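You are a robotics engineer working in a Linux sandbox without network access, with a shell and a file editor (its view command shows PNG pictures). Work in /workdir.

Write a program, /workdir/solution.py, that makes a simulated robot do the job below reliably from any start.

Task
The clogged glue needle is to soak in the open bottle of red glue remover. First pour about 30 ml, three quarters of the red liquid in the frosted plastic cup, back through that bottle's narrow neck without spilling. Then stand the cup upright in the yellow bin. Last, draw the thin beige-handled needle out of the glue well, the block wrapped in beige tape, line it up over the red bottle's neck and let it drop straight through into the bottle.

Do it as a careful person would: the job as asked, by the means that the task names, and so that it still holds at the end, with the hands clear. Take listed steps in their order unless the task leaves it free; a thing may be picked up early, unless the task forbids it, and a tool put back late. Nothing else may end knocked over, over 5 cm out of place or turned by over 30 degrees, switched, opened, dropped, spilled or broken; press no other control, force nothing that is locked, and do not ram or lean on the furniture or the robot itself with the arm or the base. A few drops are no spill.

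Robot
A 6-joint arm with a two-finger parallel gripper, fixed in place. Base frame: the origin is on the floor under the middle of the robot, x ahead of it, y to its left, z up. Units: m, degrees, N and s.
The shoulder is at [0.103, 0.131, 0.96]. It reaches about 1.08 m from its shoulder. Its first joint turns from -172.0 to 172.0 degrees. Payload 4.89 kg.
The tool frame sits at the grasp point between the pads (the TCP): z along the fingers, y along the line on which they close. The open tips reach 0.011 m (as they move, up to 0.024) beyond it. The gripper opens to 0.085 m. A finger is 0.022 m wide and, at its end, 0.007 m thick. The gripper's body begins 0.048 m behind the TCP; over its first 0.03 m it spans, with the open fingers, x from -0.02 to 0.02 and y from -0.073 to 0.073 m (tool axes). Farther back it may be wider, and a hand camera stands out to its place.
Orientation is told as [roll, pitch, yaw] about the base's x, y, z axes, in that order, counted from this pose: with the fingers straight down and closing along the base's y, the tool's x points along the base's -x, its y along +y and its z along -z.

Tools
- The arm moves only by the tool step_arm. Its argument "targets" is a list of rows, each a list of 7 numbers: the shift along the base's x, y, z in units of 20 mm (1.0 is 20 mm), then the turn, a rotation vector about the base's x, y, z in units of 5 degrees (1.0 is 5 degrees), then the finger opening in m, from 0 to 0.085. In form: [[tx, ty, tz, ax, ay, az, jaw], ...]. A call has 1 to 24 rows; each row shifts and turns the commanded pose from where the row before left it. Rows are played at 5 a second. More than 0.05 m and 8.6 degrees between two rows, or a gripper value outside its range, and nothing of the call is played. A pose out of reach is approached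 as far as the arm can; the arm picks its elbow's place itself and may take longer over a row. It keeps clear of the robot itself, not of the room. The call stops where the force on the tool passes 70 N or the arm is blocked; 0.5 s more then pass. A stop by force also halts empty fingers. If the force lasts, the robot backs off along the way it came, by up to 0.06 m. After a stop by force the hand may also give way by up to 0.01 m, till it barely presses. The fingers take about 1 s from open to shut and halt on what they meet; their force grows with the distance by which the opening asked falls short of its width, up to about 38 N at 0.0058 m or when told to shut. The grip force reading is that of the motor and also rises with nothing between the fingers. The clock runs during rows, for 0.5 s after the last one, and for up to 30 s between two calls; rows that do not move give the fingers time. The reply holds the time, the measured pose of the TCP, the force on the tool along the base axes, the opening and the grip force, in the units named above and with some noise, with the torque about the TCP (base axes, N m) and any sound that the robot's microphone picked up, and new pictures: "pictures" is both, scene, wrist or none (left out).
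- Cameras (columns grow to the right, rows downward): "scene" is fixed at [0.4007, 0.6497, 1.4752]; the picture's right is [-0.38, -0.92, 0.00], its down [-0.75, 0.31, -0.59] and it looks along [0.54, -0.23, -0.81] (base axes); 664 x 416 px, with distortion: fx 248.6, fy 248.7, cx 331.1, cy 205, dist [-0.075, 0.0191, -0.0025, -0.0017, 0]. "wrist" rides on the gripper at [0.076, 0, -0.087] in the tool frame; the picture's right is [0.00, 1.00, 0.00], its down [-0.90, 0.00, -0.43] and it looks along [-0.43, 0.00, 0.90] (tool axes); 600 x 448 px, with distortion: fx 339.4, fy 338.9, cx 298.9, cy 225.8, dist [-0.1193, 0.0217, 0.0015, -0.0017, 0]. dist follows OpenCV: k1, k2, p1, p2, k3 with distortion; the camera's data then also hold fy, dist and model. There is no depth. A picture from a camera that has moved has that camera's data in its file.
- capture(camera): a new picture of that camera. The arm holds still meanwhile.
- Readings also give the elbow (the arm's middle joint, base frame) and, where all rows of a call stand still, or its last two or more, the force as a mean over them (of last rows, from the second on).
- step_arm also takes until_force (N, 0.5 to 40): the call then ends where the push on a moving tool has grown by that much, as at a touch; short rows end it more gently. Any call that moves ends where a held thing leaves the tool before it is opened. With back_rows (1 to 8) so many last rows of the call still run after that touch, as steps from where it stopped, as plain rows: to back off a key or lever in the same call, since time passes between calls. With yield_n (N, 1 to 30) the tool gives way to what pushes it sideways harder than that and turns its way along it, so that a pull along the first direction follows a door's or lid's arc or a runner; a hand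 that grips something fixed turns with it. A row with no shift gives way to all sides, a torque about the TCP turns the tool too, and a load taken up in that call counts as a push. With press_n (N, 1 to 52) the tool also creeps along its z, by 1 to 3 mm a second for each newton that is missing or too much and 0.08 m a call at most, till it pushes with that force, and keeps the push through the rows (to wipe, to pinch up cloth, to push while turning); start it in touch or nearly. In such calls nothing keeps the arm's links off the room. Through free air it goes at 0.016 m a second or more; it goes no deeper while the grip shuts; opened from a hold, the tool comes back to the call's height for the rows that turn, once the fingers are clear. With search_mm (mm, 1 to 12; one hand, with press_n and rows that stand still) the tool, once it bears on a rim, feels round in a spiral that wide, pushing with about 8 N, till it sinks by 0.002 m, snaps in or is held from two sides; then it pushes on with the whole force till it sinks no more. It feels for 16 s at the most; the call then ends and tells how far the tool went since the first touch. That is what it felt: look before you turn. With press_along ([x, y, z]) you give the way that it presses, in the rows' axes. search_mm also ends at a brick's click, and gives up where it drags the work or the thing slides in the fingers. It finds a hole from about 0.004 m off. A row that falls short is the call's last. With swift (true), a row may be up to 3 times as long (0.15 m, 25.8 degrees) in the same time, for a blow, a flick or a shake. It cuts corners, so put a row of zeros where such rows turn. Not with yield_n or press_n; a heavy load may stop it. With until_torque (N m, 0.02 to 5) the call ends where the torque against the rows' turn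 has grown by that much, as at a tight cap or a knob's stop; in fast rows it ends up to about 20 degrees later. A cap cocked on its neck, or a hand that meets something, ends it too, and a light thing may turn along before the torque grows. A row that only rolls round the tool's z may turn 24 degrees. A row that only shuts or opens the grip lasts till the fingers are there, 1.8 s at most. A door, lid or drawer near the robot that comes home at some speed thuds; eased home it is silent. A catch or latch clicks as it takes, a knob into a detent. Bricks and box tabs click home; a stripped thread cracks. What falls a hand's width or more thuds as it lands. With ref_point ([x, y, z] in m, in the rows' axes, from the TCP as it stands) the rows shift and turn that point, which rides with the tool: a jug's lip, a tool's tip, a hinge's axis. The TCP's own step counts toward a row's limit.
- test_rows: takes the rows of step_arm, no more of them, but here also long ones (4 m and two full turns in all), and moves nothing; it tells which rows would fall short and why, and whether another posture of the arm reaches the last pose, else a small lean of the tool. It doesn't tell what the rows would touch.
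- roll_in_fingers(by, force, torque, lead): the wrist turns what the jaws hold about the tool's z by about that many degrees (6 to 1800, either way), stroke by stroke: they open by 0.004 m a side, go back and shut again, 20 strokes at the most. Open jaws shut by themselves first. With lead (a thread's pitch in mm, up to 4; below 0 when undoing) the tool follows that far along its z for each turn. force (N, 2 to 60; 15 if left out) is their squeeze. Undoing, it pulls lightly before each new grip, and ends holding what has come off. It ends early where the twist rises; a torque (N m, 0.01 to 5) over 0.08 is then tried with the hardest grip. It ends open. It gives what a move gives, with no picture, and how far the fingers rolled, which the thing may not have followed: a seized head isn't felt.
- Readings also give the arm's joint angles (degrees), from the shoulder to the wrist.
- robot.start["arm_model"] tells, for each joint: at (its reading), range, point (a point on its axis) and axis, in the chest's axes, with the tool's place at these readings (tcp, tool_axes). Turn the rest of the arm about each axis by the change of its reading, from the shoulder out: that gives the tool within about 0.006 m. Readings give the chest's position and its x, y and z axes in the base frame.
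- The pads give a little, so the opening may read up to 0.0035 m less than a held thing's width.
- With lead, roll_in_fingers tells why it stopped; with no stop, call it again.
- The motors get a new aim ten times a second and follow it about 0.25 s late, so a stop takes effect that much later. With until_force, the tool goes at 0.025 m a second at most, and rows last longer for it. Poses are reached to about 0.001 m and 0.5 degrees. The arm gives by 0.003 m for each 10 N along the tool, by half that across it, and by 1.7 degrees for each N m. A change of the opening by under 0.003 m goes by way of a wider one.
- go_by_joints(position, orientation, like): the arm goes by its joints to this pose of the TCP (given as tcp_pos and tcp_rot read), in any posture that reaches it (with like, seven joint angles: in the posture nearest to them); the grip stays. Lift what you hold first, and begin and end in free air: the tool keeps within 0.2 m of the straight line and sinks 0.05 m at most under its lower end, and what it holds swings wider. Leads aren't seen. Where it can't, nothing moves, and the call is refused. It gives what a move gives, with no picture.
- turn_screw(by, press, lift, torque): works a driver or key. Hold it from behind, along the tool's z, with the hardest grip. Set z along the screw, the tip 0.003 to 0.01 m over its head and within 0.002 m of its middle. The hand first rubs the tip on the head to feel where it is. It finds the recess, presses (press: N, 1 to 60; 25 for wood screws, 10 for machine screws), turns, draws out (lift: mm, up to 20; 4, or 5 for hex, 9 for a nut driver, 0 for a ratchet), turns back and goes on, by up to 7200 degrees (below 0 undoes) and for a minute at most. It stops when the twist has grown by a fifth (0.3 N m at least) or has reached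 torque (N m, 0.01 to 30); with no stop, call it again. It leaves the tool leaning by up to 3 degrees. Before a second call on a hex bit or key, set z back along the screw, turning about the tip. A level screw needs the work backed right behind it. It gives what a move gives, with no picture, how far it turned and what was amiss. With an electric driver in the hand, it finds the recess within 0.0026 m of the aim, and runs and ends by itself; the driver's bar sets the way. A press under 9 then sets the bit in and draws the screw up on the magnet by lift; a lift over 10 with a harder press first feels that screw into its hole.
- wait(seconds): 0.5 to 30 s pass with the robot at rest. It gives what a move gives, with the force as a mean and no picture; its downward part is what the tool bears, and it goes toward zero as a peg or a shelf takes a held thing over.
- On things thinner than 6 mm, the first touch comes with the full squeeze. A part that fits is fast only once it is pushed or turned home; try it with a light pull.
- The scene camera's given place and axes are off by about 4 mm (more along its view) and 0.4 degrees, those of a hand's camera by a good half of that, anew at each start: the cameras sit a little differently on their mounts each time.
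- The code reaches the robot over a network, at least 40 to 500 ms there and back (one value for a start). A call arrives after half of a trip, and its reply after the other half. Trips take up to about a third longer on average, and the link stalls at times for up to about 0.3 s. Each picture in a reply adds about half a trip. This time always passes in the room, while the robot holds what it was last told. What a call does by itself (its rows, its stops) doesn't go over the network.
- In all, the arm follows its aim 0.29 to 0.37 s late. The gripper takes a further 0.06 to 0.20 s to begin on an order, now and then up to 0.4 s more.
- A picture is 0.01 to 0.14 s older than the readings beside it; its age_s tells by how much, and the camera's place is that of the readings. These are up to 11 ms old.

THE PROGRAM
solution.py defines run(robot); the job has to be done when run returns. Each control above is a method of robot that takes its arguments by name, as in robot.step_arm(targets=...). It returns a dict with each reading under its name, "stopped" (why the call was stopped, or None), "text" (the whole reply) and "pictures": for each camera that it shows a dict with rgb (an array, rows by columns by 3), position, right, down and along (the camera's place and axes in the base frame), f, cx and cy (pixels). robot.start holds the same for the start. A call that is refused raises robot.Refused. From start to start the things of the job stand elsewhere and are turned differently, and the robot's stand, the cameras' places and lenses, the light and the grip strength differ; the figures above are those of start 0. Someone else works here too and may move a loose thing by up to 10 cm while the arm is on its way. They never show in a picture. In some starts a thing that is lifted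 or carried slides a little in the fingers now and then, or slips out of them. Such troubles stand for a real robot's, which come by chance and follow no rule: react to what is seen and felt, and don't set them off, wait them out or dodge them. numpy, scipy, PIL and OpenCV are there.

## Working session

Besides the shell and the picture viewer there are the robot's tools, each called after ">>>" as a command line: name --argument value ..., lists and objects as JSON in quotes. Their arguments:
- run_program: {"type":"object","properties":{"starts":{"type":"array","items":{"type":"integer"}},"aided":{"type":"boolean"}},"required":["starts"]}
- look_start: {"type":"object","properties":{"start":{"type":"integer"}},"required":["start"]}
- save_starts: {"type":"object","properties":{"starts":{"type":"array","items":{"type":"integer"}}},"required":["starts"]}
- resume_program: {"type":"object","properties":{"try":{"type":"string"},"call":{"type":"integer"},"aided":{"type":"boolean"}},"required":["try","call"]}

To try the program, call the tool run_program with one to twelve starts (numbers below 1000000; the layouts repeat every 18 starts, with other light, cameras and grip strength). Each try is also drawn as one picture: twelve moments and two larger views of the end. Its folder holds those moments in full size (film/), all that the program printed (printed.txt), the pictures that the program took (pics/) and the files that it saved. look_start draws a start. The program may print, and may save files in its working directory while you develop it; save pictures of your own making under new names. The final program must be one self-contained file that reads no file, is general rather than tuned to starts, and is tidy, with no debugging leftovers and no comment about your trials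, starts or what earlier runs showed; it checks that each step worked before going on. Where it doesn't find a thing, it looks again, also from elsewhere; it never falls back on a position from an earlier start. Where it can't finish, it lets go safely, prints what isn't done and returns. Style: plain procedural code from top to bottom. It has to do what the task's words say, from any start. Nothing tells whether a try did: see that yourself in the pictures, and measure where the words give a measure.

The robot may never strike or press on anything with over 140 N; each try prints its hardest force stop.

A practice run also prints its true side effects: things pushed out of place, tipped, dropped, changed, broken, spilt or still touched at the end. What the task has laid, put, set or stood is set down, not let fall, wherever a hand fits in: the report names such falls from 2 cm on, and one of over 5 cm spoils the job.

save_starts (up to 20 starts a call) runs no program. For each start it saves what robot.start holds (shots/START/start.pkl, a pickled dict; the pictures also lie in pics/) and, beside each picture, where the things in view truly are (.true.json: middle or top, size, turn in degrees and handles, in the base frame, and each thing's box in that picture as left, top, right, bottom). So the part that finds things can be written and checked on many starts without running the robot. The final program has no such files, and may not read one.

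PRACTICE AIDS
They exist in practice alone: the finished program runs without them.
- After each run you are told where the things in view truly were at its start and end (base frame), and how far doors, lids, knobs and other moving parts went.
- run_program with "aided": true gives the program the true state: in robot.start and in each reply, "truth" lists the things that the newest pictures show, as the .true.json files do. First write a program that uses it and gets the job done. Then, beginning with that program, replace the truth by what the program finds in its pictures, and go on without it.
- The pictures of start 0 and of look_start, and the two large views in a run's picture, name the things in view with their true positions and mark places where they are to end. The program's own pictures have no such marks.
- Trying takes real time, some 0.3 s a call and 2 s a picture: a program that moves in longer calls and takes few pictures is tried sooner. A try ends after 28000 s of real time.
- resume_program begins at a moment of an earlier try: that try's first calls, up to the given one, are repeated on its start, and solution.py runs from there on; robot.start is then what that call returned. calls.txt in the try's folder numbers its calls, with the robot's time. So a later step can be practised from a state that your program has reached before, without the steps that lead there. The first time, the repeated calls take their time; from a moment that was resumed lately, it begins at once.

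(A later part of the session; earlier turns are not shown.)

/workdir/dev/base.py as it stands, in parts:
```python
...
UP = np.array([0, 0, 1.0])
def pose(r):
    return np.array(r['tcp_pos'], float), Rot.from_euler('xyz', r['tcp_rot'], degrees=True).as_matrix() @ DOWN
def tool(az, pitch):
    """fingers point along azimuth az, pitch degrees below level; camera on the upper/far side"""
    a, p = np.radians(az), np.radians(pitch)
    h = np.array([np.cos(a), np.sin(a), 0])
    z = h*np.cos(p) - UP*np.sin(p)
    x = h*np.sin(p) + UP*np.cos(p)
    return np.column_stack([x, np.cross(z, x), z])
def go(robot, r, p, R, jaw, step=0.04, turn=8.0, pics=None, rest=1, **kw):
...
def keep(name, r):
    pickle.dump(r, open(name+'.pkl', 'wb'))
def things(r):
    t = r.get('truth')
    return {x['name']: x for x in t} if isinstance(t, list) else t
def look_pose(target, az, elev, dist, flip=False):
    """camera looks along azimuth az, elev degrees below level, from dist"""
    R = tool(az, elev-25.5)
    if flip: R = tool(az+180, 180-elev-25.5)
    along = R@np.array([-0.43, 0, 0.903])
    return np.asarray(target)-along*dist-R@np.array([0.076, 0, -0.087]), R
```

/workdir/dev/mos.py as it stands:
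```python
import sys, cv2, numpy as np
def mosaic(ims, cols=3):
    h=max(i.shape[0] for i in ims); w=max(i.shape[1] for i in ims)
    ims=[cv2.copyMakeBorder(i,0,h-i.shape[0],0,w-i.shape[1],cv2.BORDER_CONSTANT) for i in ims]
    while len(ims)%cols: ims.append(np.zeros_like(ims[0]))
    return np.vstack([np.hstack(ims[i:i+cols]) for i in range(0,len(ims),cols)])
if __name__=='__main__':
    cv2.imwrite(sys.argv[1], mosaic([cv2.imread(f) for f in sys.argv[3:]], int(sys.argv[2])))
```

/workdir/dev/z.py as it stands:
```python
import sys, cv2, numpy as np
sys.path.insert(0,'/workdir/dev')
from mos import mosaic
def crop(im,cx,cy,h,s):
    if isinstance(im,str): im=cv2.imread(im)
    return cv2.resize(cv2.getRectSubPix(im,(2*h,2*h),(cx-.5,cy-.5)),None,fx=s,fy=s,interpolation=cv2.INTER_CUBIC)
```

View /workdir/pics/m.png

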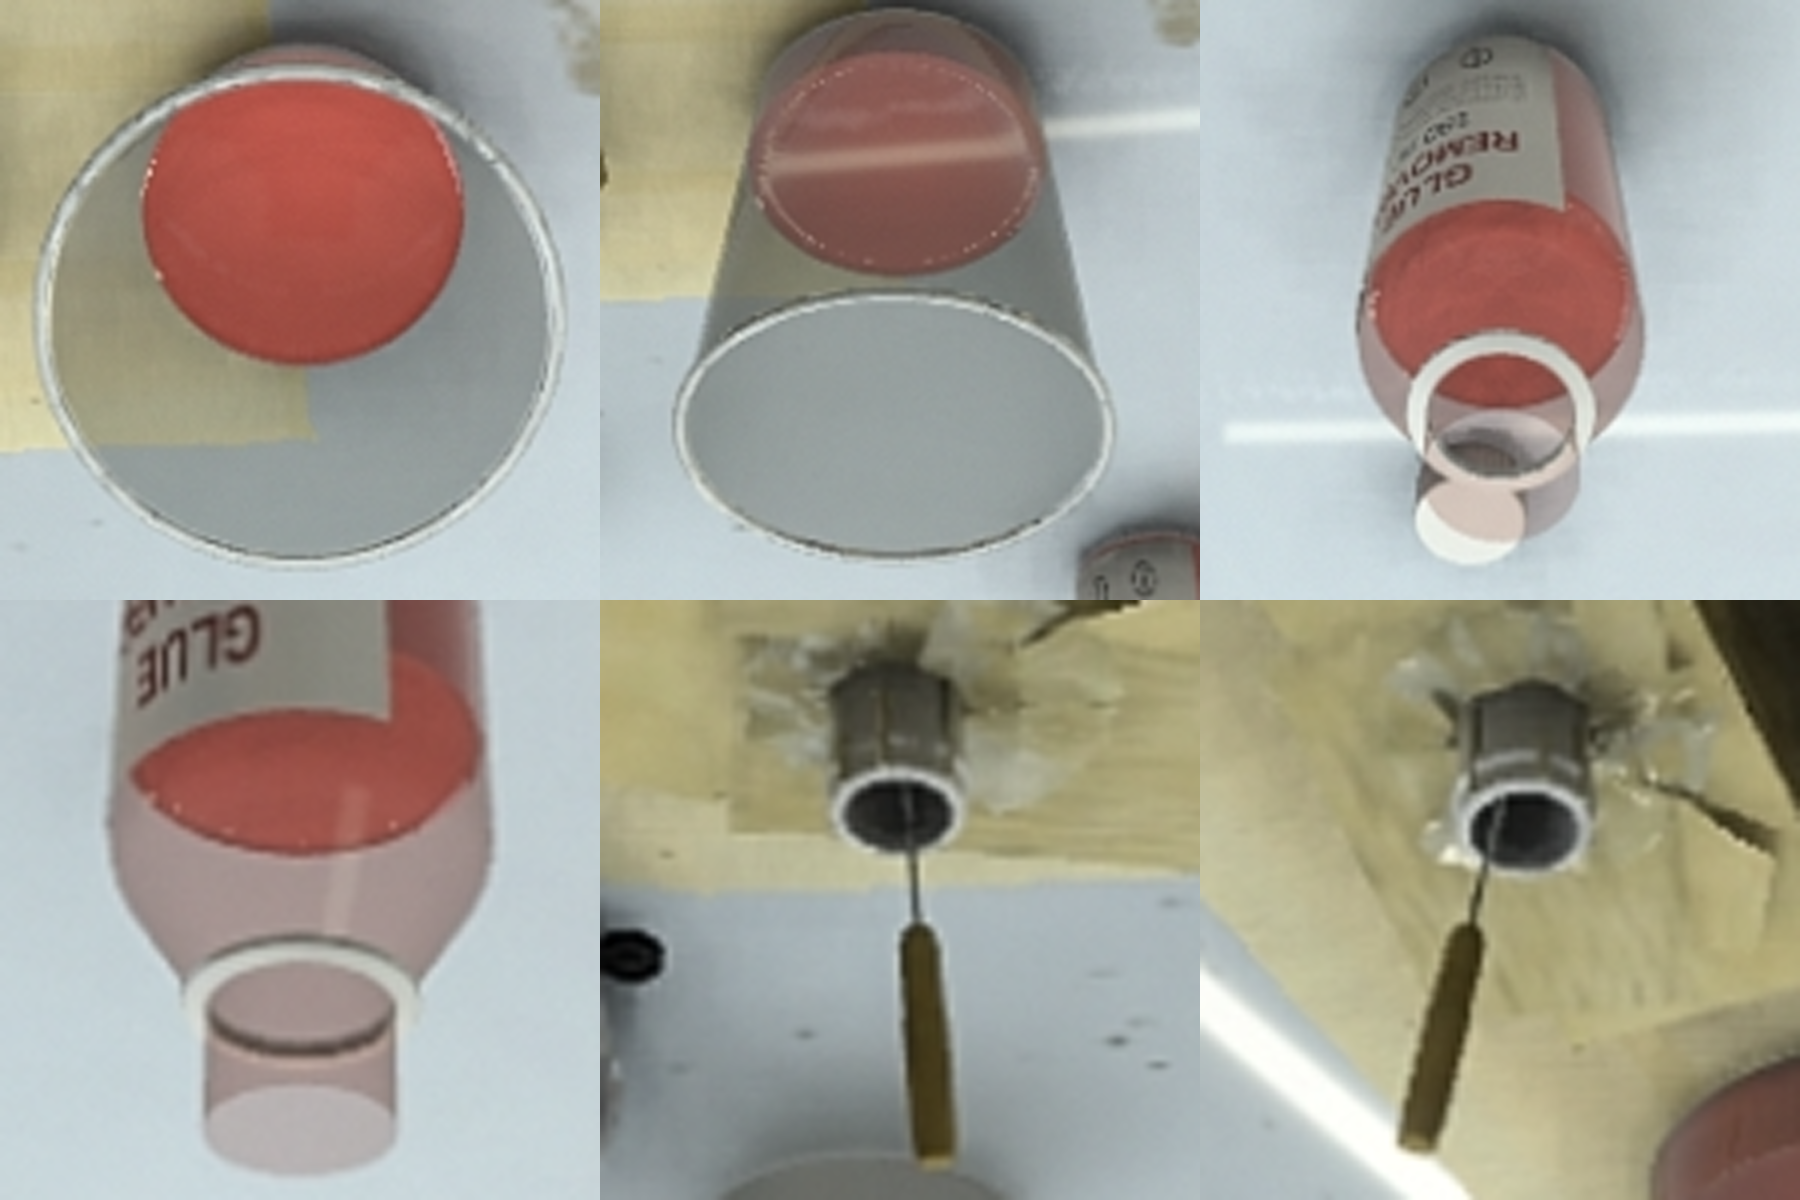

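```bash
cd /workdir; cat >> dev/base.py <<'E'
def project(cam, P):
    d = np.asarray(P, float)-cam['position']
    z = d@cam['along']; x = d@cam['right']/z; y = d@cam['down']/z
    k1, k2, p1, p2, k3 = cam.get('dist', np.zeros(5))
    q = x*x+y*y; g = 1+q*(k1+q*(k2+q*k3))
    return np.stack([cam['cx']+cam['f']*(x*g+2*p1*x*y+p2*(q+2*x*x)),
                     cam['cy']+cam.get('fy', cam['f'])*(y*g+p1*(q+2*y*y)+2*p2*x*y)], -1)
def rays(cam, uv):
    uv = np.asarray(uv, float)
    K = np.array([[cam['f'], 0, cam['cx']], [0, cam.get('fy', cam['f']), cam['cy']], [0, 0, 1]])
    n = cv2.undistortPointsIter(uv.reshape(-1, 1, 2), K, np.asarray(cam.get('dist', np.zeros(5)), float), None, None, (1, 20, 0)).reshape(uv.shape)
    d = n[..., :1]*cam['right']+n[..., 1:]*cam['down']+cam['along']
    return d/np.linalg.norm(d, axis=-1, keepdims=True)
def on_plane(cam, uv, z):
    d = rays(cam, uv)
    return cam['position']+d*((z-cam['position'][2])/d[..., 2:])
def circle(c, r, axis=UP, n=90):
    a = np.linspace(0, 2*np.pi, n, endpoint=False)
    u = np.cross(axis, [0.3, 1, 0.01]); u /= np.linalg.norm(u); v = np.cross(axis, u)
    return np.asarray(c)+r*(np.cos(a)[:, None]*u+np.sin(a)[:, None]*v)
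E
cat >> dev/z.py <<'E'
from base import *
def load(f): return pickle.load(open(f,'rb'))
def overlay(cam,curves,cx=None,cy=None,h=75,s=4,col=(0,255,0)):
    if cx is None:
        cx,cy=np.round(project(cam,np.vstack(curves)).mean(0))
    im=crop(np.ascontiguousarray(cam['rgb'][...,::-1]),cx,cy,h,s)
    for c in curves:
        uv=(project(cam,c)-[cx-h,cy-h]+.5)*s-.5
        for u in uv.reshape(-1,2): cv2.circle(im,tuple(int(round(x)) for x in u),1,col,-1)
    return im
def triang(obs):
    A=np.zeros((3,3));b=np.zeros(3)
    for cam,uv in obs:
        d=rays(cam,uv);M=np.eye(3)-np.outer(d,d);A+=M;b+=M@cam['position']
    return np.linalg.solve(A,b)
E
python3 - <<'E'
import sys; sys.path.insert(0,'dev')
from z import *
C={n:load(f'runs/003_start0/{n}.pkl')['pictures']['wrist'] for n in 'over cup cup2 bot bot2 nd nd2 nd3 bin'.split()}
def uv(x,y,cx,cy,h,s): return [(x+.5)/s-.5+cx-h,(y+.5)/s-.5+cy-h]
# needle
for a,b in [((935-600,1162-600),(1417-1200,1143-600)),((917-600,925-600),(1472-1200,925-600)),((899-600,815-600),(1522-1200,828-600))]:
    print(triang([(C['nd2'],uv(*a,298,235,50,6)),(C['nd3'],uv(*b,298,235,50,6))]))
c=np.array([0.497,0.601,0.75]);b=np.array([0.568,0.781,0.75])
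cup=[circle(c+[0,0,0.085],0.0355),circle(c+[0,0,0.0],0.0265),circle(c+[0,0,0.019],0.028)]
bot=[circle(b+[0,0,0.133],0.0105,n=40),circle(b+[0,0,0.118],0.013,n=40),circle(b+[0,0,0.09],0.0235),circle(b+[0,0,0.075],0.0225),circle(b,0.0235)]
cv2.imwrite('pics/m.png',mosaic([overlay(C['cup'],cup),overlay(C['cup2'],cup),overlay(C['nd3'],cup),overlay(C['over'],bot,h=50,s=6),overlay(C['bot'],bot),overlay(C['bot2'],bot,h=100,s=3)],3))
E
```

```text
[0.5877 0.5277 0.8216]
[0.5846 0.5225 0.7985]
[0.5816 0.517  0.7895]
```

View /workdir/pics/m.png

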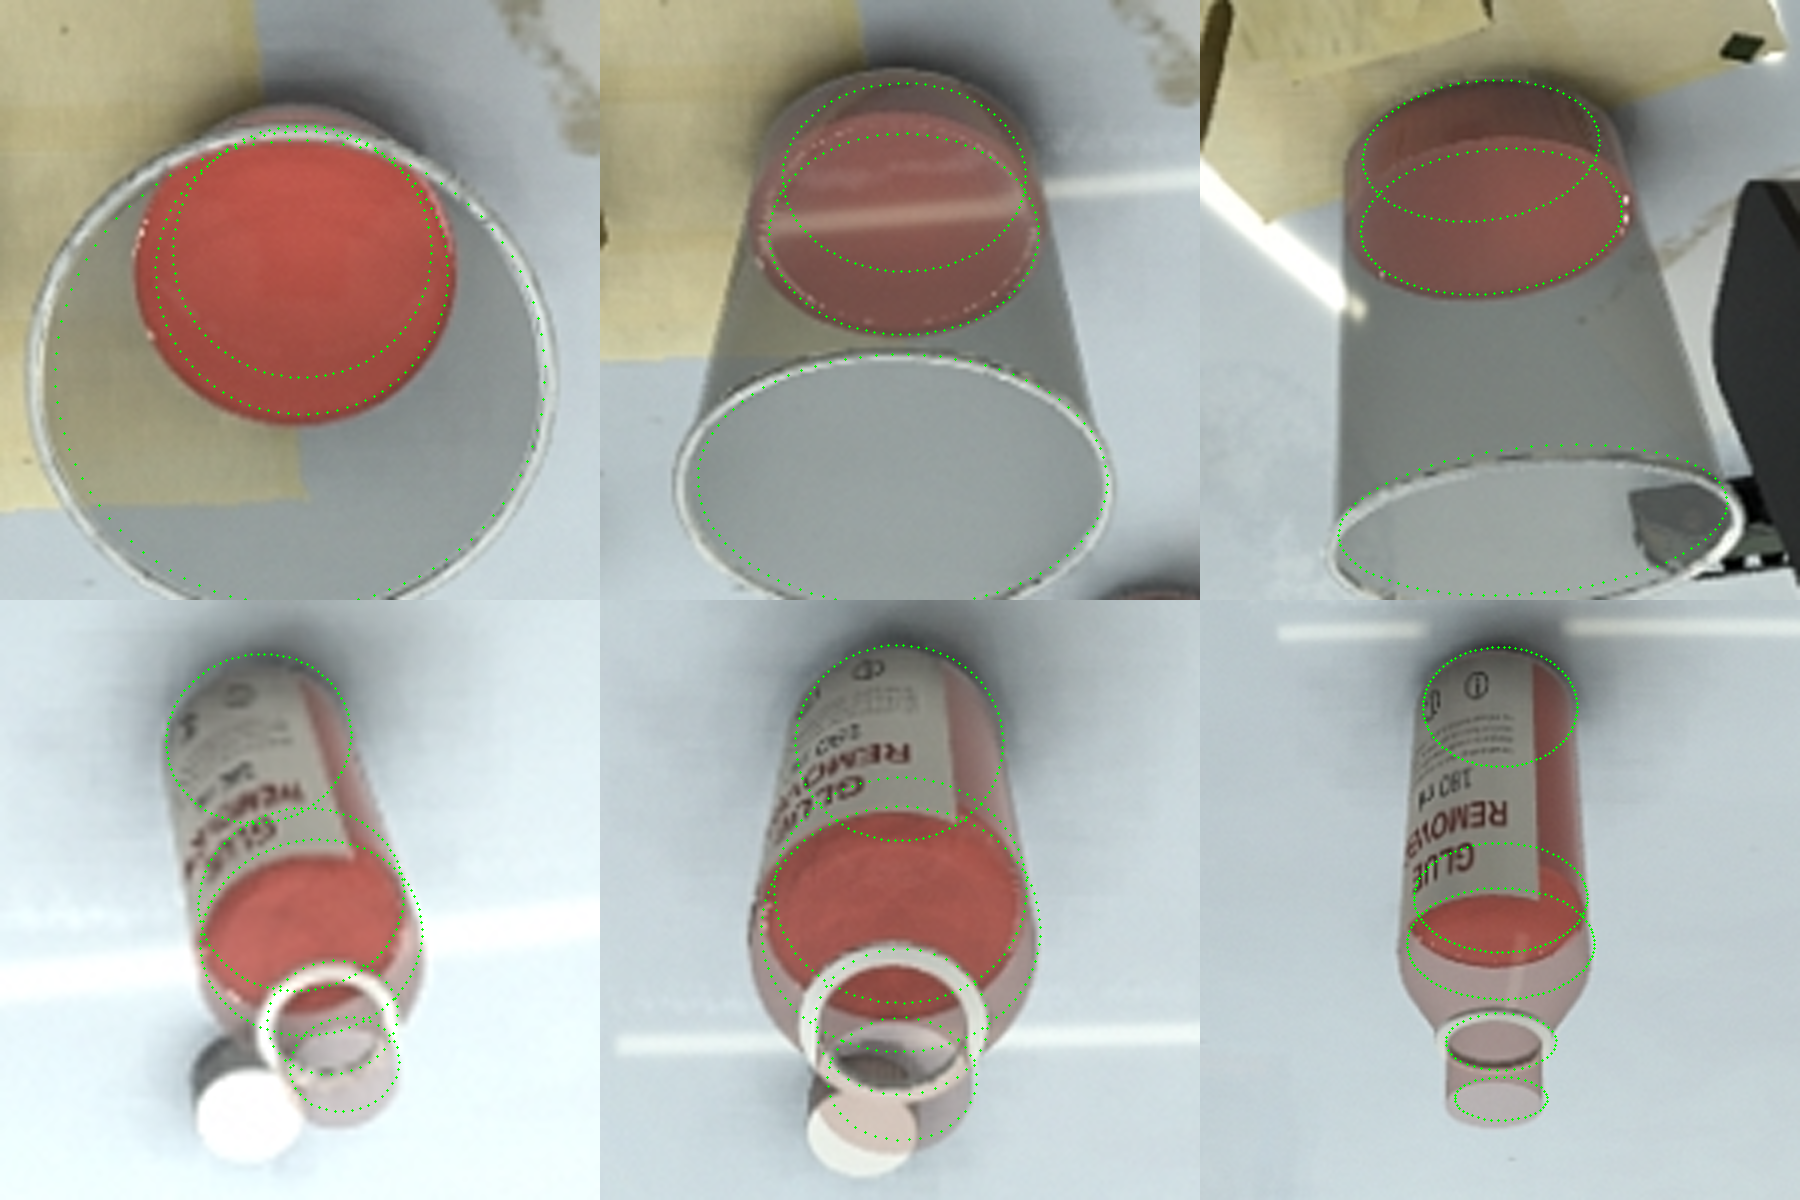

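```bash
cd /workdir; cat >> dev/base.py <<'E'
def ik(p, R):
    W = p-0.242*R[:, 2]-np.array([0.06, 0, 0.96])
    q1 = np.arctan2(W[1], W[0])-np.arcsin(0.134/np.hypot(W[0], W[1]))
    n = np.array([-np.sin(q1), np.cos(q1), 0]); h = np.array([np.cos(q1), np.sin(q1), 0])
    a5 = np.cross(n, R[:, 2]); a5 /= np.linalg.norm(a5)
    V = W+0.1*a5
    u, v = V@h, V[2]; D = np.hypot(u, v)
    c = (D*D-0.425**2-0.392**2)/(2*0.425*0.392)
    q3 = np.arccos(np.clip(c, -1, 1))
    q2 = np.arctan2(u, v)-np.arctan2(0.392*np.sin(q3), 0.425+0.392*np.cos(q3))
    q4 = q2+q3+np.arctan2(-a5[2], -a5@h)
    q5 = np.arccos(n@R[:, 2])
    q6 = np.arctan2(np.cross(a5, R[:, 0])@R[:, 2], a5@R[:, 0])
    return np.degrees([q1, q2, q3, q4, q5, q6]), D
E
python3 - <<'E'
import sys; sys.path.insert(0,'dev')
from z import *
for n in 'over cup cup2 bot bot2 nd nd2 nd3 bin'.split():
    r=load(f'runs/003_start0/{n}.pkl'); print(r['joint angles'], *ik(*pose(r)))
    p,R=pose(r);w=r['pictures']['wrist'];print('    ',R.T@(w['position']-p),R.T@w['along'],R.T@w['right'],w['age_s'])
E
cat > dev/e2.py <<'E'
def run(robot):
    r = robot.start
    views=[('o1',[0.36,0.70,0.75],55,78,0.50,True),('o2',[0.55,0.55,0.75],45,80,0.48,True),('o3',[0.80,0.22,0.75],20,75,0.5,True)]
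    for name,t,az,el,d,fl in views:
        p,R=look_pose(t,az,el,d,fl)
        r=go(robot,r,p,R,0.085,pics='wrist',rest=2)
        keep(name,r)
E
cat dev/base.py dev/e2.py > solution.py
```

```text
[44.4, 48.1, 0.0, 21.7, 54.2, 90.0, -0.6] [44.4398 48.0825 21.7806 54.2628 90.0506 -0.5395] 0.8023106939187342
     [ 0.0763 -0.0001 -0.0868] [-0.4311  0.0021  0.9023] [-0.0004  0.9999 -0.0025] 0.024
[43.8, 43.5, 0.0, 59.8, 92.9, 90.3, -1.1] [43.758  43.4475 59.8224 92.9738 90.3042 -1.1236] 0.708366135363565
     [ 0.0761 -0.0002 -0.0869] [-0.4312  0.0008  0.9022] [-0.0004  1.     -0.0011] 0.034
[43.3, 21.5, 0.0, 105.8, 146.6, 89.4, -1.6] [ 43.3613  21.4897 105.7831 146.6655  89.4557  -1.5457] 0.49361904791652395
     [ 0.0764 -0.0003 -0.087 ] [-0.4312  0.0011  0.9023] [-0.0011  1.     -0.0018] 0.043
[48.5, 66.2, 0.0, 14.7, 85.5, 89.6, -1.3] [48.5642 66.2156 14.654  85.5614 89.5906 -1.3313] 0.8103396416426656
     [ 0.0762 -0.0003 -0.087 ] [-0.4319  0.0004  0.9019] [-0.0017  1.     -0.0012] 0.025
[48.3, 38.9, 0.0, 77.7, 146.4, 89.2, -1.5] [ 48.3085  38.9577  77.7157 146.4652  89.2594  -1.4679] 0.636538614986712
     [ 0.0764 -0.0004 -0.0872] [-0.4318  0.0001  0.9021] [-0.0016  1.     -0.0009] 0.034
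[34.3, 38.5, 0.0, 76.7, 114.5, 90.2, -10.9] [ 34.2803  38.542   76.7649 114.5214  90.1515 -10.9186] 0.640760709585635
     [ 0.0761  0.0002 -0.0873] [-0.4313  0.0009  0.9023] [-0.0005  1.     -0.0012] 0.02
[31.6, 29.1, 0.0, 106.3, 159.3, 84.6, -12.0] [ 31.673   29.1393 106.2887 159.2708  84.657  -11.8982] 0.49074859671792437
     [ 0.0762 -0.0003 -0.0871] [-0.4322  0.0017  0.9018] [-0.0003  1.     -0.002 ] 0.037
[24.7, 35.7, 0.0, 85.8, 123.0, 70.7, -85.2] [ 24.6913  35.7662  85.7239 122.9641  70.6537 -85.2746] 0.59927712315434
     [ 0.0764  0.0004 -0.0872] [-0.432  -0.0023  0.9019] [-0.0008  1.      0.0021] 0.049
[3.8, 35.4, 0.0, 50.9, 81.0, 91.6, -16.1] [  3.776   35.3687  50.9485  81.0627  91.6305 -16.154 ] 0.7377068593155787
     [ 0.076  -0.0005 -0.0872] [-0.4304  0.0018  0.9027] [-0.0011  1.     -0.0025] 0.033
```

>>> run_program --starts '[1,5,7,9,10,12,13,17]' --aided true

```text
start 1: the program ran to its end; ended at 8 s after 3 calls; force stops 0; side effects: none; picture: runs/004_start1/film.png
truly, at the start (base frame, m): frosted plastic cup middle [0.543, 0.652, 0.793], turned 138.0 degrees; glue remover bottle middle [0.742, 0.697, 0.816], turned -67.0 degrees; glue needle middle [0.583, 0.52, 0.788], turned -44.0 degrees
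truly, at the end (base frame, m): frosted plastic cup middle [0.543, 0.652, 0.793], turned 138.0 degrees; glue remover bottle middle [0.742, 0.697, 0.816], turned -67.0 degrees; reject bin top [0.856, 0.18, 0.754], turned -57.0 degrees; glue needle middle [0.583, 0.52, 0.788], turned -44.0 degrees; reject bin middle [0.856, 0.18, 0.812], turned -57.0 degrees; hatch dish middle [0.711, 0.329, 0.757], turned -45.0 degrees; plate dish middle [0.682, 0.422, 0.757], turned -45.0 degrees
truly, parts that move: tweezer arm turns from 0 (shut) to 6 (open) degrees: -0 at the start, -0 to -0 on the way, -0 at the end

start 5: the program ran to its end; ended at 8 s after 3 calls; force stops 0; side effects: none; picture: runs/004_start5/film.png
truly, at the start (base frame, m): frosted plastic cup middle [0.293, 0.813, 0.793], turned 26.0 degrees; glue remover bottle middle [0.25, 0.602, 0.816], turned 139.0 degrees; glue needle middle [0.441, 0.52, 0.788], turned -44.0 degrees
truly, at the end (base frame, m): frosted plastic cup middle [0.293, 0.813, 0.793], turned 26.0 degrees; glue remover bottle middle [0.25, 0.602, 0.816], turned 139.0 degrees; reject bin top [0.721, 0.225, 0.754], turned -67.0 degrees; glue needle middle [0.441, 0.52, 0.788], turned -44.0 degrees; reject bin middle [0.721, 0.225, 0.812], turned -67.0 degrees; hatch dish middle [0.57, 0.329, 0.757], turned -45.0 degrees; counting scale middle [0.912, 0.021, 0.759], turned -42.0 degrees

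start 7: the program ran to its end; ended at 8 s after 3 calls; force stops 0; side effects: none; picture: runs/004_start7/film.png
truly, at the start (base frame, m): frosted plastic cup middle [0.387, 0.627, 0.793], turned 104.0 degrees; glue remover bottle middle [0.538, 0.86, 0.816], turned 27.0 degrees
truly, at the end (base frame, m): frosted plastic cup middle [0.387, 0.627, 0.793], turned 104.0 degrees; glue remover bottle middle [0.538, 0.86, 0.816], turned 27.0 degrees; reject bin top [0.848, 0.208, 0.754], turned -134.0 degrees; glue needle middle [0.582, 0.521, 0.788], turned -44.0 degrees; reject bin middle [0.848, 0.208, 0.812], turned -134.0 degrees; hatch dish middle [0.711, 0.329, 0.757], turned -45.0 degrees; plate dish middle [0.681, 0.422, 0.757], turned -45.0 degrees
truly, parts that move: tweezer arm turns from 0 (shut) to 6 (open) degrees: -0 at the start, -0 to -0 on the way, -0 at the end

start 9: the program ran to its end; ended at 8 s after 3 calls; force stops 0; side effects: none; picture: runs/004_start9/film.png
truly, at the start (base frame, m): frosted plastic cup middle [0.331, 0.827, 0.793], turned -167.0 degrees; glue remover bottle middle [0.381, 0.935, 0.816], turned -106.0 degrees; glue needle middle [0.476, 0.556, 0.788], turned -44.0 degrees; tweezer arm middle [0.41, 0.4, 0.757], turned to -0.0 degrees (shut 0.0, open 6.0); steel tweezers middle [0.417, 0.403, 0.757], turned 123.0 degrees
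truly, at the end (base frame, m): frosted plastic cup middle [0.331, 0.827, 0.793], turned -167.0 degrees; glue remover bottle middle [0.381, 0.935, 0.816], turned -106.0 degrees; reject bin top [0.798, 0.265, 0.754], turned 3.0 degrees; reject bin middle [0.798, 0.265, 0.812], turned 3.0 degrees; hatch dish middle [0.605, 0.365, 0.757], turned -45.0 degrees; counting scale middle [0.948, 0.057, 0.759], turned -42.0 degrees
truly, parts that move: tweezer arm turns from 0 (shut) to 6 (open) degrees: -0 at the start, -0 to -0 on the way, -0 at the end

start 10: the program ran to its end; ended at 10 s after 3 calls; force stops 0; side effects: none; picture: runs/004_start10/film.png
truly, at the start (base frame, m): frosted plastic cup middle [0.387, 0.646, 0.793], turned 70.0 degrees; glue remover bottle middle [0.576, 0.702, 0.816], turned 119.0 degrees; glue needle middle [0.547, 0.556, 0.788], turned -44.0 degrees; tweezer arm middle [0.481, 0.4, 0.757], turned to -0.0 degrees (shut 0.0, open 6.0)
truly, at the end (base frame, m): frosted plastic cup middle [0.387, 0.646, 0.793], turned 70.0 degrees; glue remover bottle middle [0.576, 0.702, 0.816], turned 119.0 degrees; reject bin top [0.846, 0.263, 0.754], turned -13.0 degrees; glue needle middle [0.547, 0.556, 0.788], turned -44.0 degrees; reject bin middle [0.846, 0.263, 0.812], turned -13.0 degrees; hatch dish middle [0.676, 0.364, 0.757], turned -45.0 degrees
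truly, parts that move: tweezer arm turns from 0 (shut) to 6 (open) degrees: -0 at the start, -0 to -0 on the way, -0 at the end

start 12: the program ran to its end; ended at 8 s after 3 calls; force stops 0; side effects: none; picture: runs/004_start12/film.png
truly, at the start (base frame, m): frosted plastic cup middle [0.286, 0.633, 0.793], turned -28.0 degrees; glue remover bottle middle [0.377, 0.573, 0.816], turned 50.0 degrees; glue needle middle [0.512, 0.52, 0.788], turned -44.0 degrees; tank hull middle [0.366, 0.462, 0.762], turned -58.0 degrees; tweezer arm middle [0.446, 0.364, 0.757], turned to -0.0 degrees (shut 0.0, open 6.0); steel tweezers middle [0.453, 0.367, 0.757], turned 123.0 degrees
truly, at the end (base frame, m): frosted plastic cup middle [0.286, 0.633, 0.793], turned -28.0 degrees; glue remover bottle middle [0.377, 0.573, 0.816], turned 50.0 degrees; reject bin top [0.769, 0.144, 0.754], turned -51.0 degrees; glue needle middle [0.512, 0.52, 0.788], turned -44.0 degrees; reject bin middle [0.769, 0.144, 0.813], turned -51.0 degrees; hatch dish middle [0.641, 0.329, 0.757], turned -45.0 degrees
truly, parts that move: tweezer arm turns from 0 (shut) to 6 (open) degrees: -0 at the start, -0 to -0 on the way, -0 at the end

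start 13: the program ran to its end; ended at 10 s after 3 calls; force stops 0; side effects: none; picture: runs/004_start13/film.png
truly, at the start (base frame, m): frosted plastic cup middle [0.44, 0.765, 0.793], turned -175.0 degrees; glue remover bottle middle [0.391, 0.853, 0.816], turned 129.0 degrees
truly, at the end (base frame, m): frosted plastic cup middle [0.44, 0.765, 0.793], turned -175.0 degrees; glue remover bottle middle [0.391, 0.853, 0.816], turned 129.0 degrees; reject bin top [0.855, 0.271, 0.754], turned 102.0 degrees; glue needle middle [0.547, 0.556, 0.788], turned -44.0 degrees; reject bin middle [0.855, 0.271, 0.812], turned 102.0 degrees; hatch dish middle [0.676, 0.365, 0.757], turned -45.0 degrees
truly, parts that move: tweezer arm turns from 0 (shut) to 6 (open) degrees: -0 at the start, -0 to -0 on the way, -0 at the end

start 17: the program ran to its end; ended at 9 s after 3 calls; force stops 0; side effects: none; picture: runs/004_start17/film.png
truly, at the start (base frame, m): frosted plastic cup middle [0.523, 0.69, 0.793], turned 37.0 degrees; glue remover bottle middle [0.507, 0.892, 0.816], turned -150.0 degrees; glue needle middle [0.547, 0.556, 0.788], turned -44.0 degrees
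truly, at the end (base frame, m): frosted plastic cup middle [0.523, 0.69, 0.793], turned 37.0 degrees; glue remover bottle middle [0.507, 0.892, 0.816], turned -150.0 degrees; reject bin top [0.921, 0.278, 0.754], turned -30.0 degrees; glue needle middle [0.547, 0.556, 0.788], turned -44.0 degrees; reject bin middle [0.921, 0.278, 0.812], turned -30.0 degrees; hatch dish middle [0.676, 0.365, 0.757], turned -45.0 degrees
truly, parts that move: tweezer arm turns from 0 (shut) to 6 (open) degrees: -0 at the start, -0 to -0 on the way, -0 at the end
```

```bash
cd /workdir; python3 dev/mos.py pics/m.png 3 $(for s in 1 9 13 17; do ls runs/004_start$s/pics/*_wrist.png | tail -3; done)
```

```text
(no output)
```

View /workdir/pics/m.png

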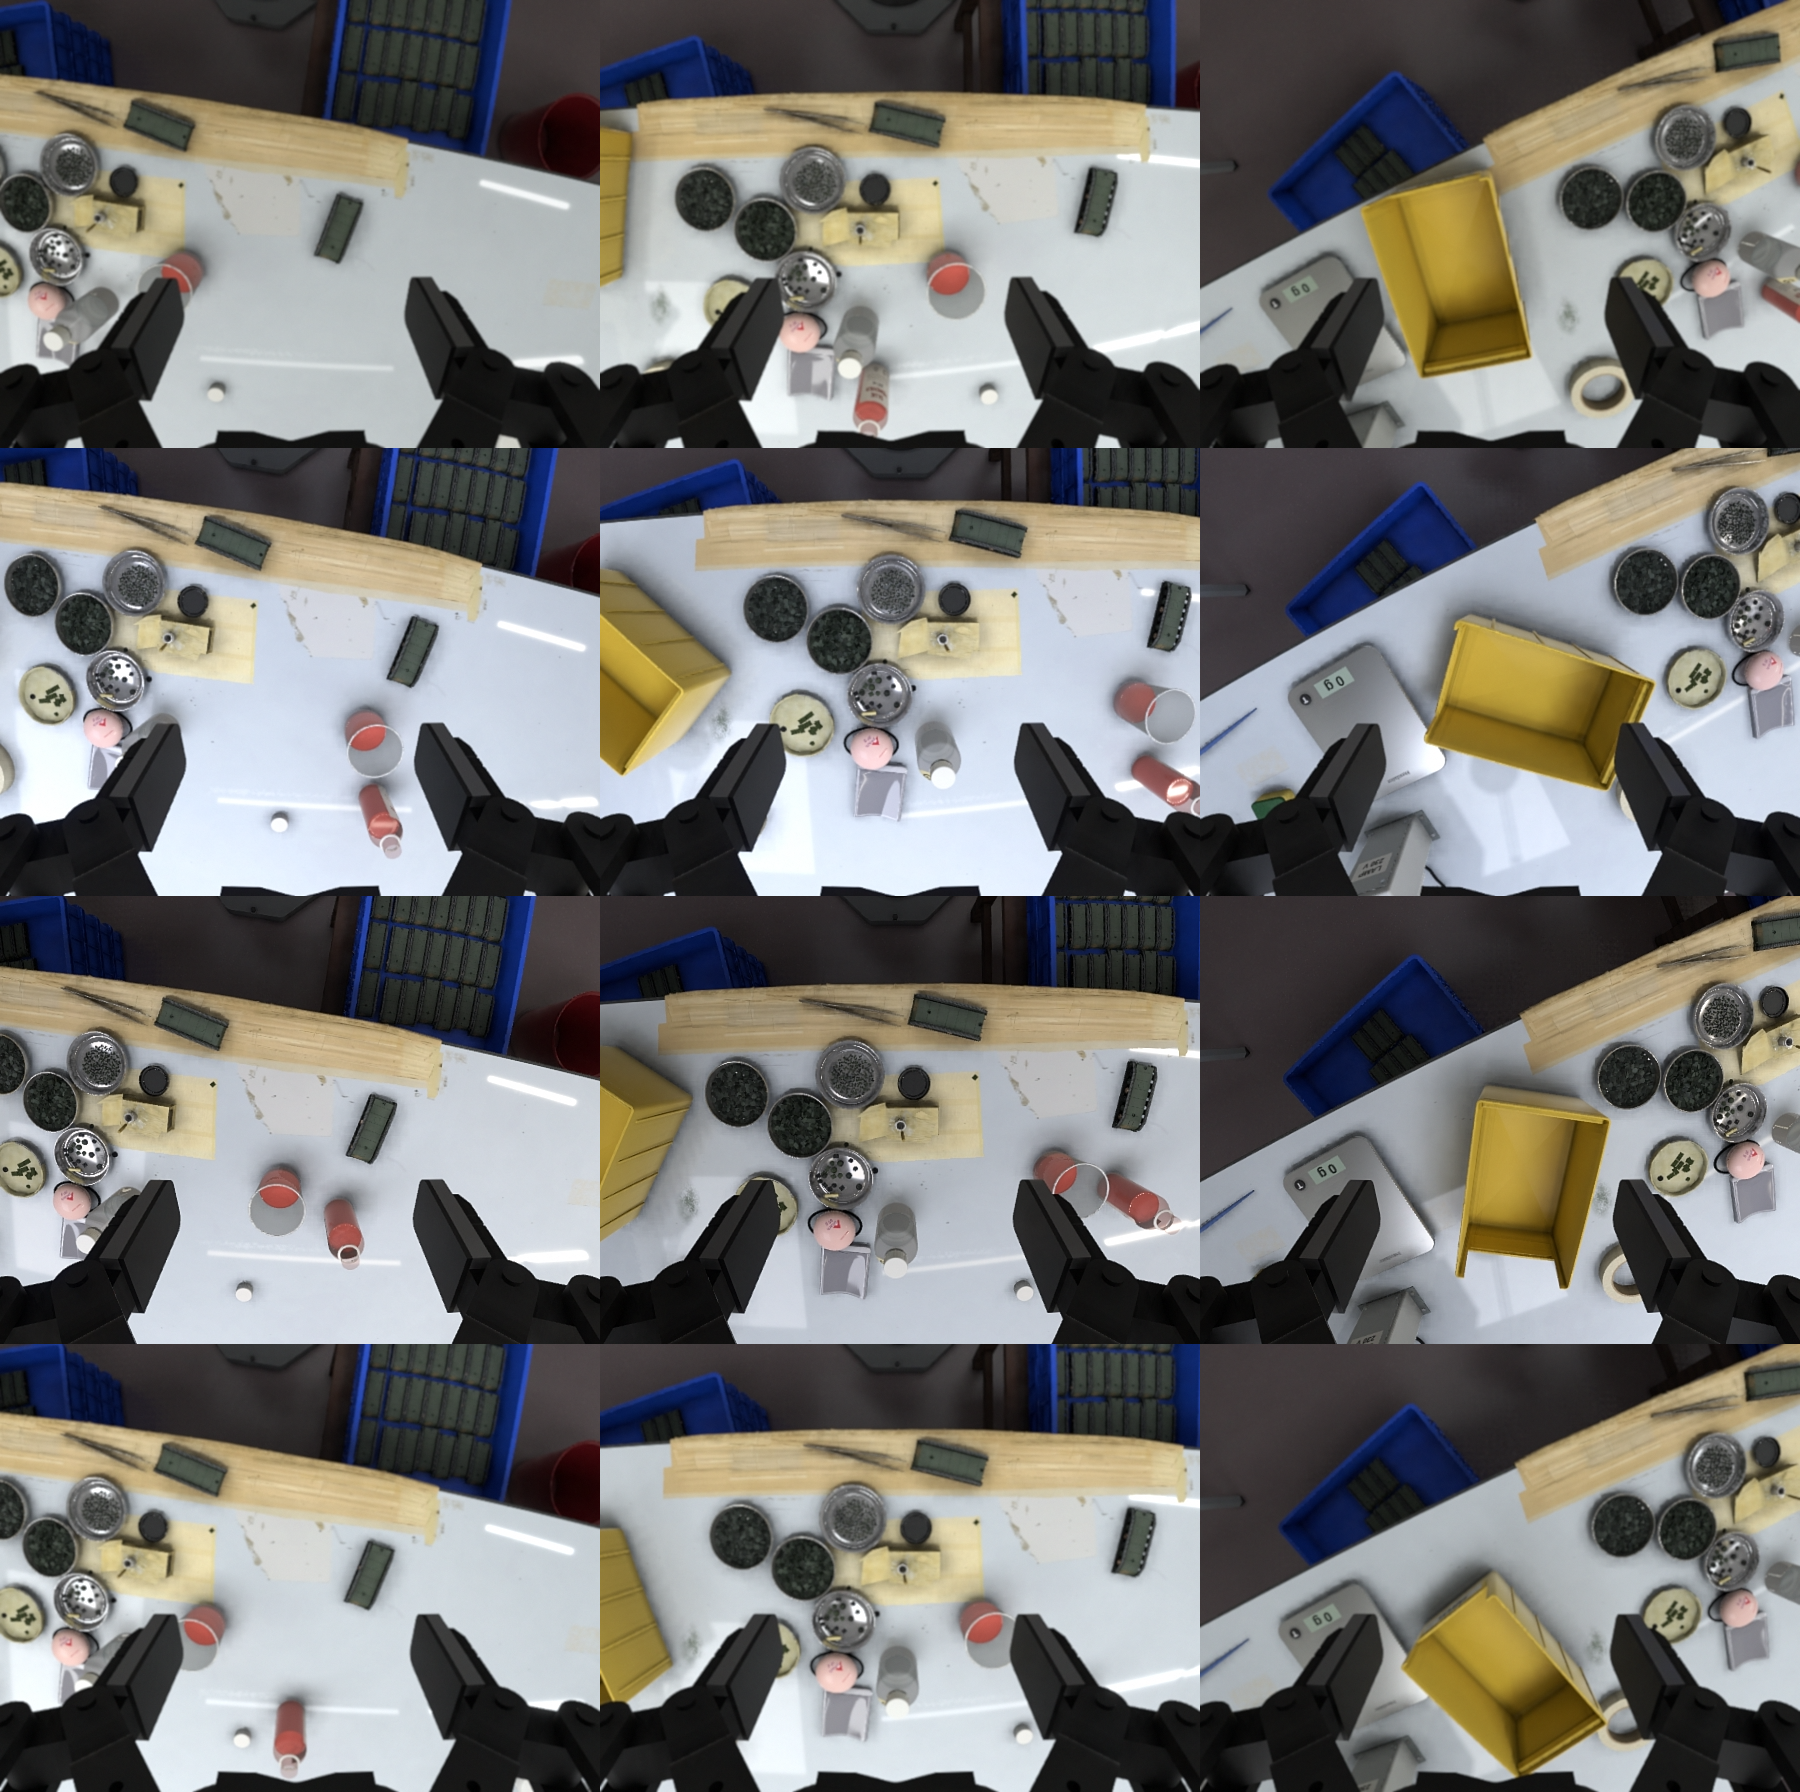

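```bash
cd /workdir; cat >> dev/base.py <<'E'
S = {}
def play(poses, jaw=None, pics=None, rest=0, **kw):
    if jaw is not None: S['jaw'] = jaw
    rows = []
    for p, R in poses:
        rows.append([*((p-S['p'])/0.02), *(Rot.from_matrix(R@S['R'].T).as_rotvec(degrees=True)/5), S['jaw']])
        S['p'], S['R'] = p, R
    rows += [[0]*6+[S['jaw']]]*rest
    rows = [[float(v) for v in x] for x in rows]
    while rows:
        k = dict(kw)
        if len(rows) <= 24 and pics: k['pictures'] = pics
        r = S['robot'].step_arm(targets=rows[:24], **k)
        rows = rows[24:]
        if r['stopped']:
            print('STOP', r['stopped']); S['p'], S['R'] = pose(r); break
    return r
def mv(p, az=None, pitch=None, ref=np.zeros(3), step=0.03, turn=6.0, ease=True, **kw):
    az = S['az'] if az is None else az; pitch = S['pitch'] if pitch is None else pitch
    p0 = S['p']+S['R']@ref; p = np.asarray(p, float)
    n = max(1, int(np.ceil((1.6 if ease else 1)*max(np.linalg.norm(p-p0)/step, np.hypot(az-S['az'], pitch-S['pitch'])/turn))))
    L = []
    for i in range(1, n+1):
        t = (1-np.cos(np.pi*i/n))/2 if ease else i/n
        R = tool(S['az']+t*(az-S['az']), S['pitch']+t*(pitch-S['pitch']))
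        L.append((p0+t*(p-p0)-R@ref, R))
    S['az'], S['pitch'] = az, pitch
    return play(L, **kw)
def init(robot, jaw=0.085):
    S['robot'] = robot; S['p'], S['R'] = pose(robot.start); S['jaw'] = jaw
    y = S['R'][:, 1]; q1 = robot.start['joint angles'][0]
    az = np.degrees(np.arctan2(y[0], -y[1])); S['az'] = q1+(az-q1) % 360
    h = np.array([np.cos(np.radians(az)), np.sin(np.radians(az)), 0])
    S['pitch'] = np.degrees(np.arctan2(-S['R'][2, 2], S['R'][:, 2]@h))
def rep(name, r, *names):
    p, R = pose(r)
    print(name, 't', r['clock'], 'err', (p-S['p'])*1000, Rot.from_matrix(R@S['R'].T).as_rotvec(degrees=True).round(2), 'w', r['gripper_width'], r['gripper_force'], r.get('mean force'), {k: v for k, v in r.items() if 'sound' in k or 'hear' in k})
    for t in r.get('truth') or []:
        if any(n in t['name'] for n in names): print('     ', {k: v for k, v in t.items() if k not in ('box', 'size')})
    if r['pictures']: keep(name, r)
E
cat > dev/e3.py <<'E'
def run(robot):
    init(robot)
    T=things(robot.start)
    cup=np.array(T['frosted plastic cup']['centre']); cup[2]=0.836
    bot=np.array(T['glue remover bottle']['centre']); bot[2]=0.883
    P=55; d=0.02
    g=cup-[0,0,d]; az=380
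    R=tool(az,P)
    r=mv(g-0.1*R[:,2]+[0,0,0.08],az,P,turn=8,step=0.04)
    r=mv(g-0.08*R[:,2],pics='both',rest=2); rep('pre',r,'cup')
    r=mv(g,step=0.01,pics='both',rest=2); rep('at',r,'cup')
    for w in (0.076,0.072,0.068,0.064,0.06):
        r=play([],jaw=w,rest=4); rep('close%g'%w,r,'cup')
    r=play([],rest=1,pics='both'); rep('closed',r,'cup')
    r=mv(g+[0,0,0.02],step=0.005,pics='both',rest=2); rep('l1',r,'cup')
    r=mv(g+[0,0,0.17],step=0.02,pics='both',rest=2); rep('l2',r,'cup')
    h=np.array([np.cos(np.radians(az)),np.sin(np.radians(az)),0])
    lip=R.T@(h*0.036+UP*d)
    az2=300; h2=np.array([np.cos(np.radians(az2)),np.sin(np.radians(az2)),0])
    r=mv(S['p'],az2,P,turn=5,pics='both',rest=2); rep('l3',r,'cup')
    r=mv(bot+[0,0,0.1]-0.002*h2,az2,P+55,ref=lip,turn=4,step=0.02,pics='both',rest=2); rep('l4',r,'cup')
    r=mv(bot+[0,0,0.012]-0.002*h2,az2,P+62,ref=lip,turn=1,step=0.01,pics='both',rest=2); rep('l5',r,'cup')
    for t in range(64,82,2):
        r=mv(bot+[0,0,0.012]-0.002*h2,az2,P+t,ref=lip,turn=0.5,ease=False,pics='both'); rep('t%d'%t,r,'cup','remover')
    for i in range(3):
        r=play([],rest=5,pics='wrist'); rep('h%d'%i,r,'cup')
    r=mv(bot+[0,0,0.014]-0.002*h2,az2,P+60,ref=lip,turn=3,pics='both',rest=2); rep('b1',r,'cup')
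    r=mv(bot+[0,0,0.1]-0.002*h2,az2,P+55,ref=lip,turn=3)
    r=mv(g+[0,0,0.17],az2,P,turn=4,step=0.02)
    r=mv(g+[0,0,0.17],az,P,turn=5,pics='both',rest=2); rep('b2',r,'cup')
    r=mv(g+[0,0,0.01],step=0.02)
    r=mv(g-[0,0,0.01],step=0.002,ease=False,until_force=3,pics='both'); rep('down',r,'cup'); print(r['text'])
    r=play([],jaw=0.085,rest=3)
    r=mv(g-0.08*R[:,2],pics='both',rest=2); rep('end',r,'cup')
E
cat dev/base.py dev/e3.py > solution.py; python3 - <<'E'
import sys; sys.path.insert(0,'/workdir/dev')
from base import *
print(ik(np.array([0.497,0.601,0.816]),tool(380,55)))
print(ik(np.array([0.497,0.601,0.986]),tool(300,55)))
print(ik(np.array([0.55,0.81,1.0]),tool(300,110)))
print(ik(np.array([0.55,0.81,0.93]),tool(300,135)))
print(ik(np.array([0.497,0.601,0.986]),tool(270,55)))
print(ik(np.array([0.568,0.81,1.0]),tool(270,110)))
E
```

```text
(array([  48.7942,   43.1656,   98.6337,  173.3338,  106.0378, -155.7616]), np.float64(0.5331698684834324))
(array([ 53.4638,  47.1951,  48.3236,  79.9401, 121.7456, -62.0812]), np.float64(0.7455475990414175))
(array([ 45.7857,  72.1592,   0.    ,  77.8139,  70.7846, -73.2563]), np.float64(0.8406509002238978))
(array([ 40.199 ,  63.8515,  35.4876, 109.3803,  45.8983, -75.725 ]), np.float64(0.7781993351140291))
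(array([ 50.4578,  62.0828,  17.2197,  50.9348, 111.4178, -34.0694]), np.float64(0.8078080767296867))
(array([ 46.3761,  71.7498,   2.1312,  88.6414,  76.3514, -41.8478]), np.float64(0.8168589399155585))
```

```bash
cd /workdir; python3 - <<'E'
s=open('dev/e3.py').read()
s=s.replace("az2=300","az2=250; st=np.array([0.42,0.52,1.0])").replace("r=mv(S['p'],az2,P,turn=5","r=mv(st,az2,P,turn=5")
s=s.replace("    r=mv(bot+[0,0,0.1]-0.002*h2,az2,P+55,ref=lip,turn=4,","    r=mv(st,az2,P+58,turn=4)\n    r=mv(bot+[0,0,0.06]-0.002*h2,az2,P+58,ref=lip,turn=4,")
s=s.replace("bot+[0,0,0.1]-0.002*h2,az2,P+55","bot+[0,0,0.06]-0.002*h2,az2,P+58").replace("r=mv(g+[0,0,0.17],az2,P,turn=4,step=0.02)","mv(st,step=0.02); r=mv(st,az2,P,turn=4,step=0.02)")
open('dev/e3.py','w').write(s)
E
cat dev/base.py dev/e3.py > solution.py
```

```text
(no output)
```

>>> run_program --starts '[0]' --aided true

```text
start 0: the program ran to its end; ended at 127 s after 41 calls; force stops 0; side effects: spilled 8 ml or g; something was spilt; picture: runs/005_start0/film.png
truly, at the start (base frame, m): frosted plastic cup middle [0.497, 0.601, 0.793], turned -27.0 degrees; glue remover bottle middle [0.568, 0.781, 0.816], turned -6.0 degrees; reject bin top [0.83, 0.198, 0.754], turned -26.0 degrees
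truly, at the end (base frame, m): frosted plastic cup middle [0.512, 0.607, 0.793], turned -31.0 degrees; glue remover bottle middle [0.568, 0.781, 0.816], turned -6.0 degrees; glue needle middle [0.582, 0.521, 0.788], turned -44.0 degrees; armour plate middle [0.465, 0.547, 0.751], turned 5.0 degrees; tank hull middle [0.437, 0.463, 0.762], turned -58.0 degrees; black dipping cap middle [0.531, 0.493, 0.754], turned -45.0 degrees; taped glue well middle [0.585, 0.514, 0.769], turned -45.0 degrees; tow hook middle [0.576, 0.438, 0.754], turned -164.0 degrees; tow hook middle [0.56, 0.423, 0.752], turned 54.0 degrees; tow hook middle [0.556, 0.416, 0.754], turned -1.0 degrees; tow hook middle [0.559, 0.418, 0.752], turned 152.0 degrees; tank hull middle [0.314, 0.734, 0.759], turned 35.0 degrees; lid middle [0.689, 0.617, 0.868], turned 115.0 degrees; tow hook middle [0.586, 0.432, 0.752], turned -169.0 degrees; tow hook middle [0.591, 0.435, 0.754], turned -170.0 degrees; hook dish middle [0.582, 0.424, 0.757], turned -45.0 degrees
truly, parts that move: tweezer arm turns from 0 (shut) to 6 (open) degrees: -0 at the start, -0 to -0 on the way, -0 at the end
    {'name': 'frosted plastic cup', 'centre': [0.583, 0.822, 0.923], 'yaw': 169.0, 'tilt': 78, 'foot_top_z': [0.863, 0.983]}
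      {'name': 'glue remover bottle', 'centre': [0.568, 0.781, 0.816], 'yaw': -6.0, 'tilt': 0, 'foot_top_z': [0.75, 0.883]}
h0 t 82.2 err [-0.5586 -0.362   0.6199] [-0.12 -0.03 -0.17] w 0.0648 19.5 [0.09, -0.28, -0.13] {}
      {'name': 'frosted plastic cup', 'centre': [0.583, 0.822, 0.923], 'yaw': 169.0, 'tilt': 78, 'foot_top_z': [0.863, 0.982]}
h1 t 84.2 err [-0.5586 -0.362   0.6199] [-0.12 -0.03 -0.17] w 0.0648 19.5 [0.2, -0.05, -0.21] {}
      {'name': 'frosted plastic cup', 'centre': [0.583, 0.822, 0.923], 'yaw': 169.0, 'tilt': 78, 'foot_top_z': [0.863, 0.982]}
h2 t 86.2 err [-0.5586 -0.362   0.6199] [-0.12 -0.03 -0.17] w 0.0648 19.6 [-0.02, 0.03, -0.3] {}
      {'name': 'frosted plastic cup', 'centre': [0.583, 0.822, 0.923], 'yaw': 169.0, 'tilt': 78, 'foot_top_z': [0.863, 0.982]}
b1 t 89.8 err [-0.5644 -0.4698  0.3231] [ 0.25  0.1  -0.02] w 0.0648 19.9 [0.11, 0.13, -0.16] {}
      {'name': 'frosted plastic cup', 'centre': [0.585, 0.828, 0.908], 'yaw': -177.0, 'tilt': 58, 'foot_top_z': [0.841, 0.975]}
b2 t 115.2 err [-0.5  0.1  0.6] [-0.15 -0.06 -0.21] w 0.0648 18.7 [-0.17, 0.06, 0.17] {}
      {'name': 'frosted plastic cup', 'centre': [0.504, 0.604, 0.973], 'yaw': -32.0, 'tilt': 10, 'foot_top_z': [0.922, 1.025]}
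STOP stopped in row 11: the force on the tool changed by as much as was asked; the commanded pose now lies on the row's line, as far along as the tool got
down t 121.9 err [0. 0. 0.] [0. 0. 0.] w 0.0648 19.6 None {}
      {'name': 'frosted plastic cup', 'centre': [0.504, 0.604, 0.797], 'yaw': -32.0, 'tilt': 10, 'foot_top_z': [0.746, 0.849]}
clock: 121.9
tcp_pos: [0.4963, 0.6008, 0.8109]
tcp_rot: [0.2, 35.0, -160.1]
force: [0.7, 0.0, 0.6]
wrist_torque: [0.03, -0.01, 0.0]
gripper_width: 0.0648
gripper_force: 19.6
joint angles: [48.9, 43.7, 0.0, 98.6, 173.7, 106.3, -155.5]
elbow: [0.2479, 0.2253, 1.267]
joints allow a turn about the tool's z of: [330.0, -20.0]
chest position: [0.0, 0.0, 0.9599]
chest axes: [[1.0, 0.0, 0.0], [0.0, 1.0, 0.0], [0.0, 0.0, 1.0]]
stopped in row 11: the force on the tool changed by as much as was asked; the commanded pose now lies on the row's line, as far along as the tool got
end t 126.4 err [-0.0812  0.194  -0.1322] [-0.15 -0.06  0.29] w 0.0853 0.0 [-0.09, 0.22, 0.2] {}
      {'name': 'frosted plastic cup', 'centre': [0.512, 0.607, 0.793], 'yaw': -31.0, 'tilt': 0, 'foot_top_z': [0.75, 0.836]}
```

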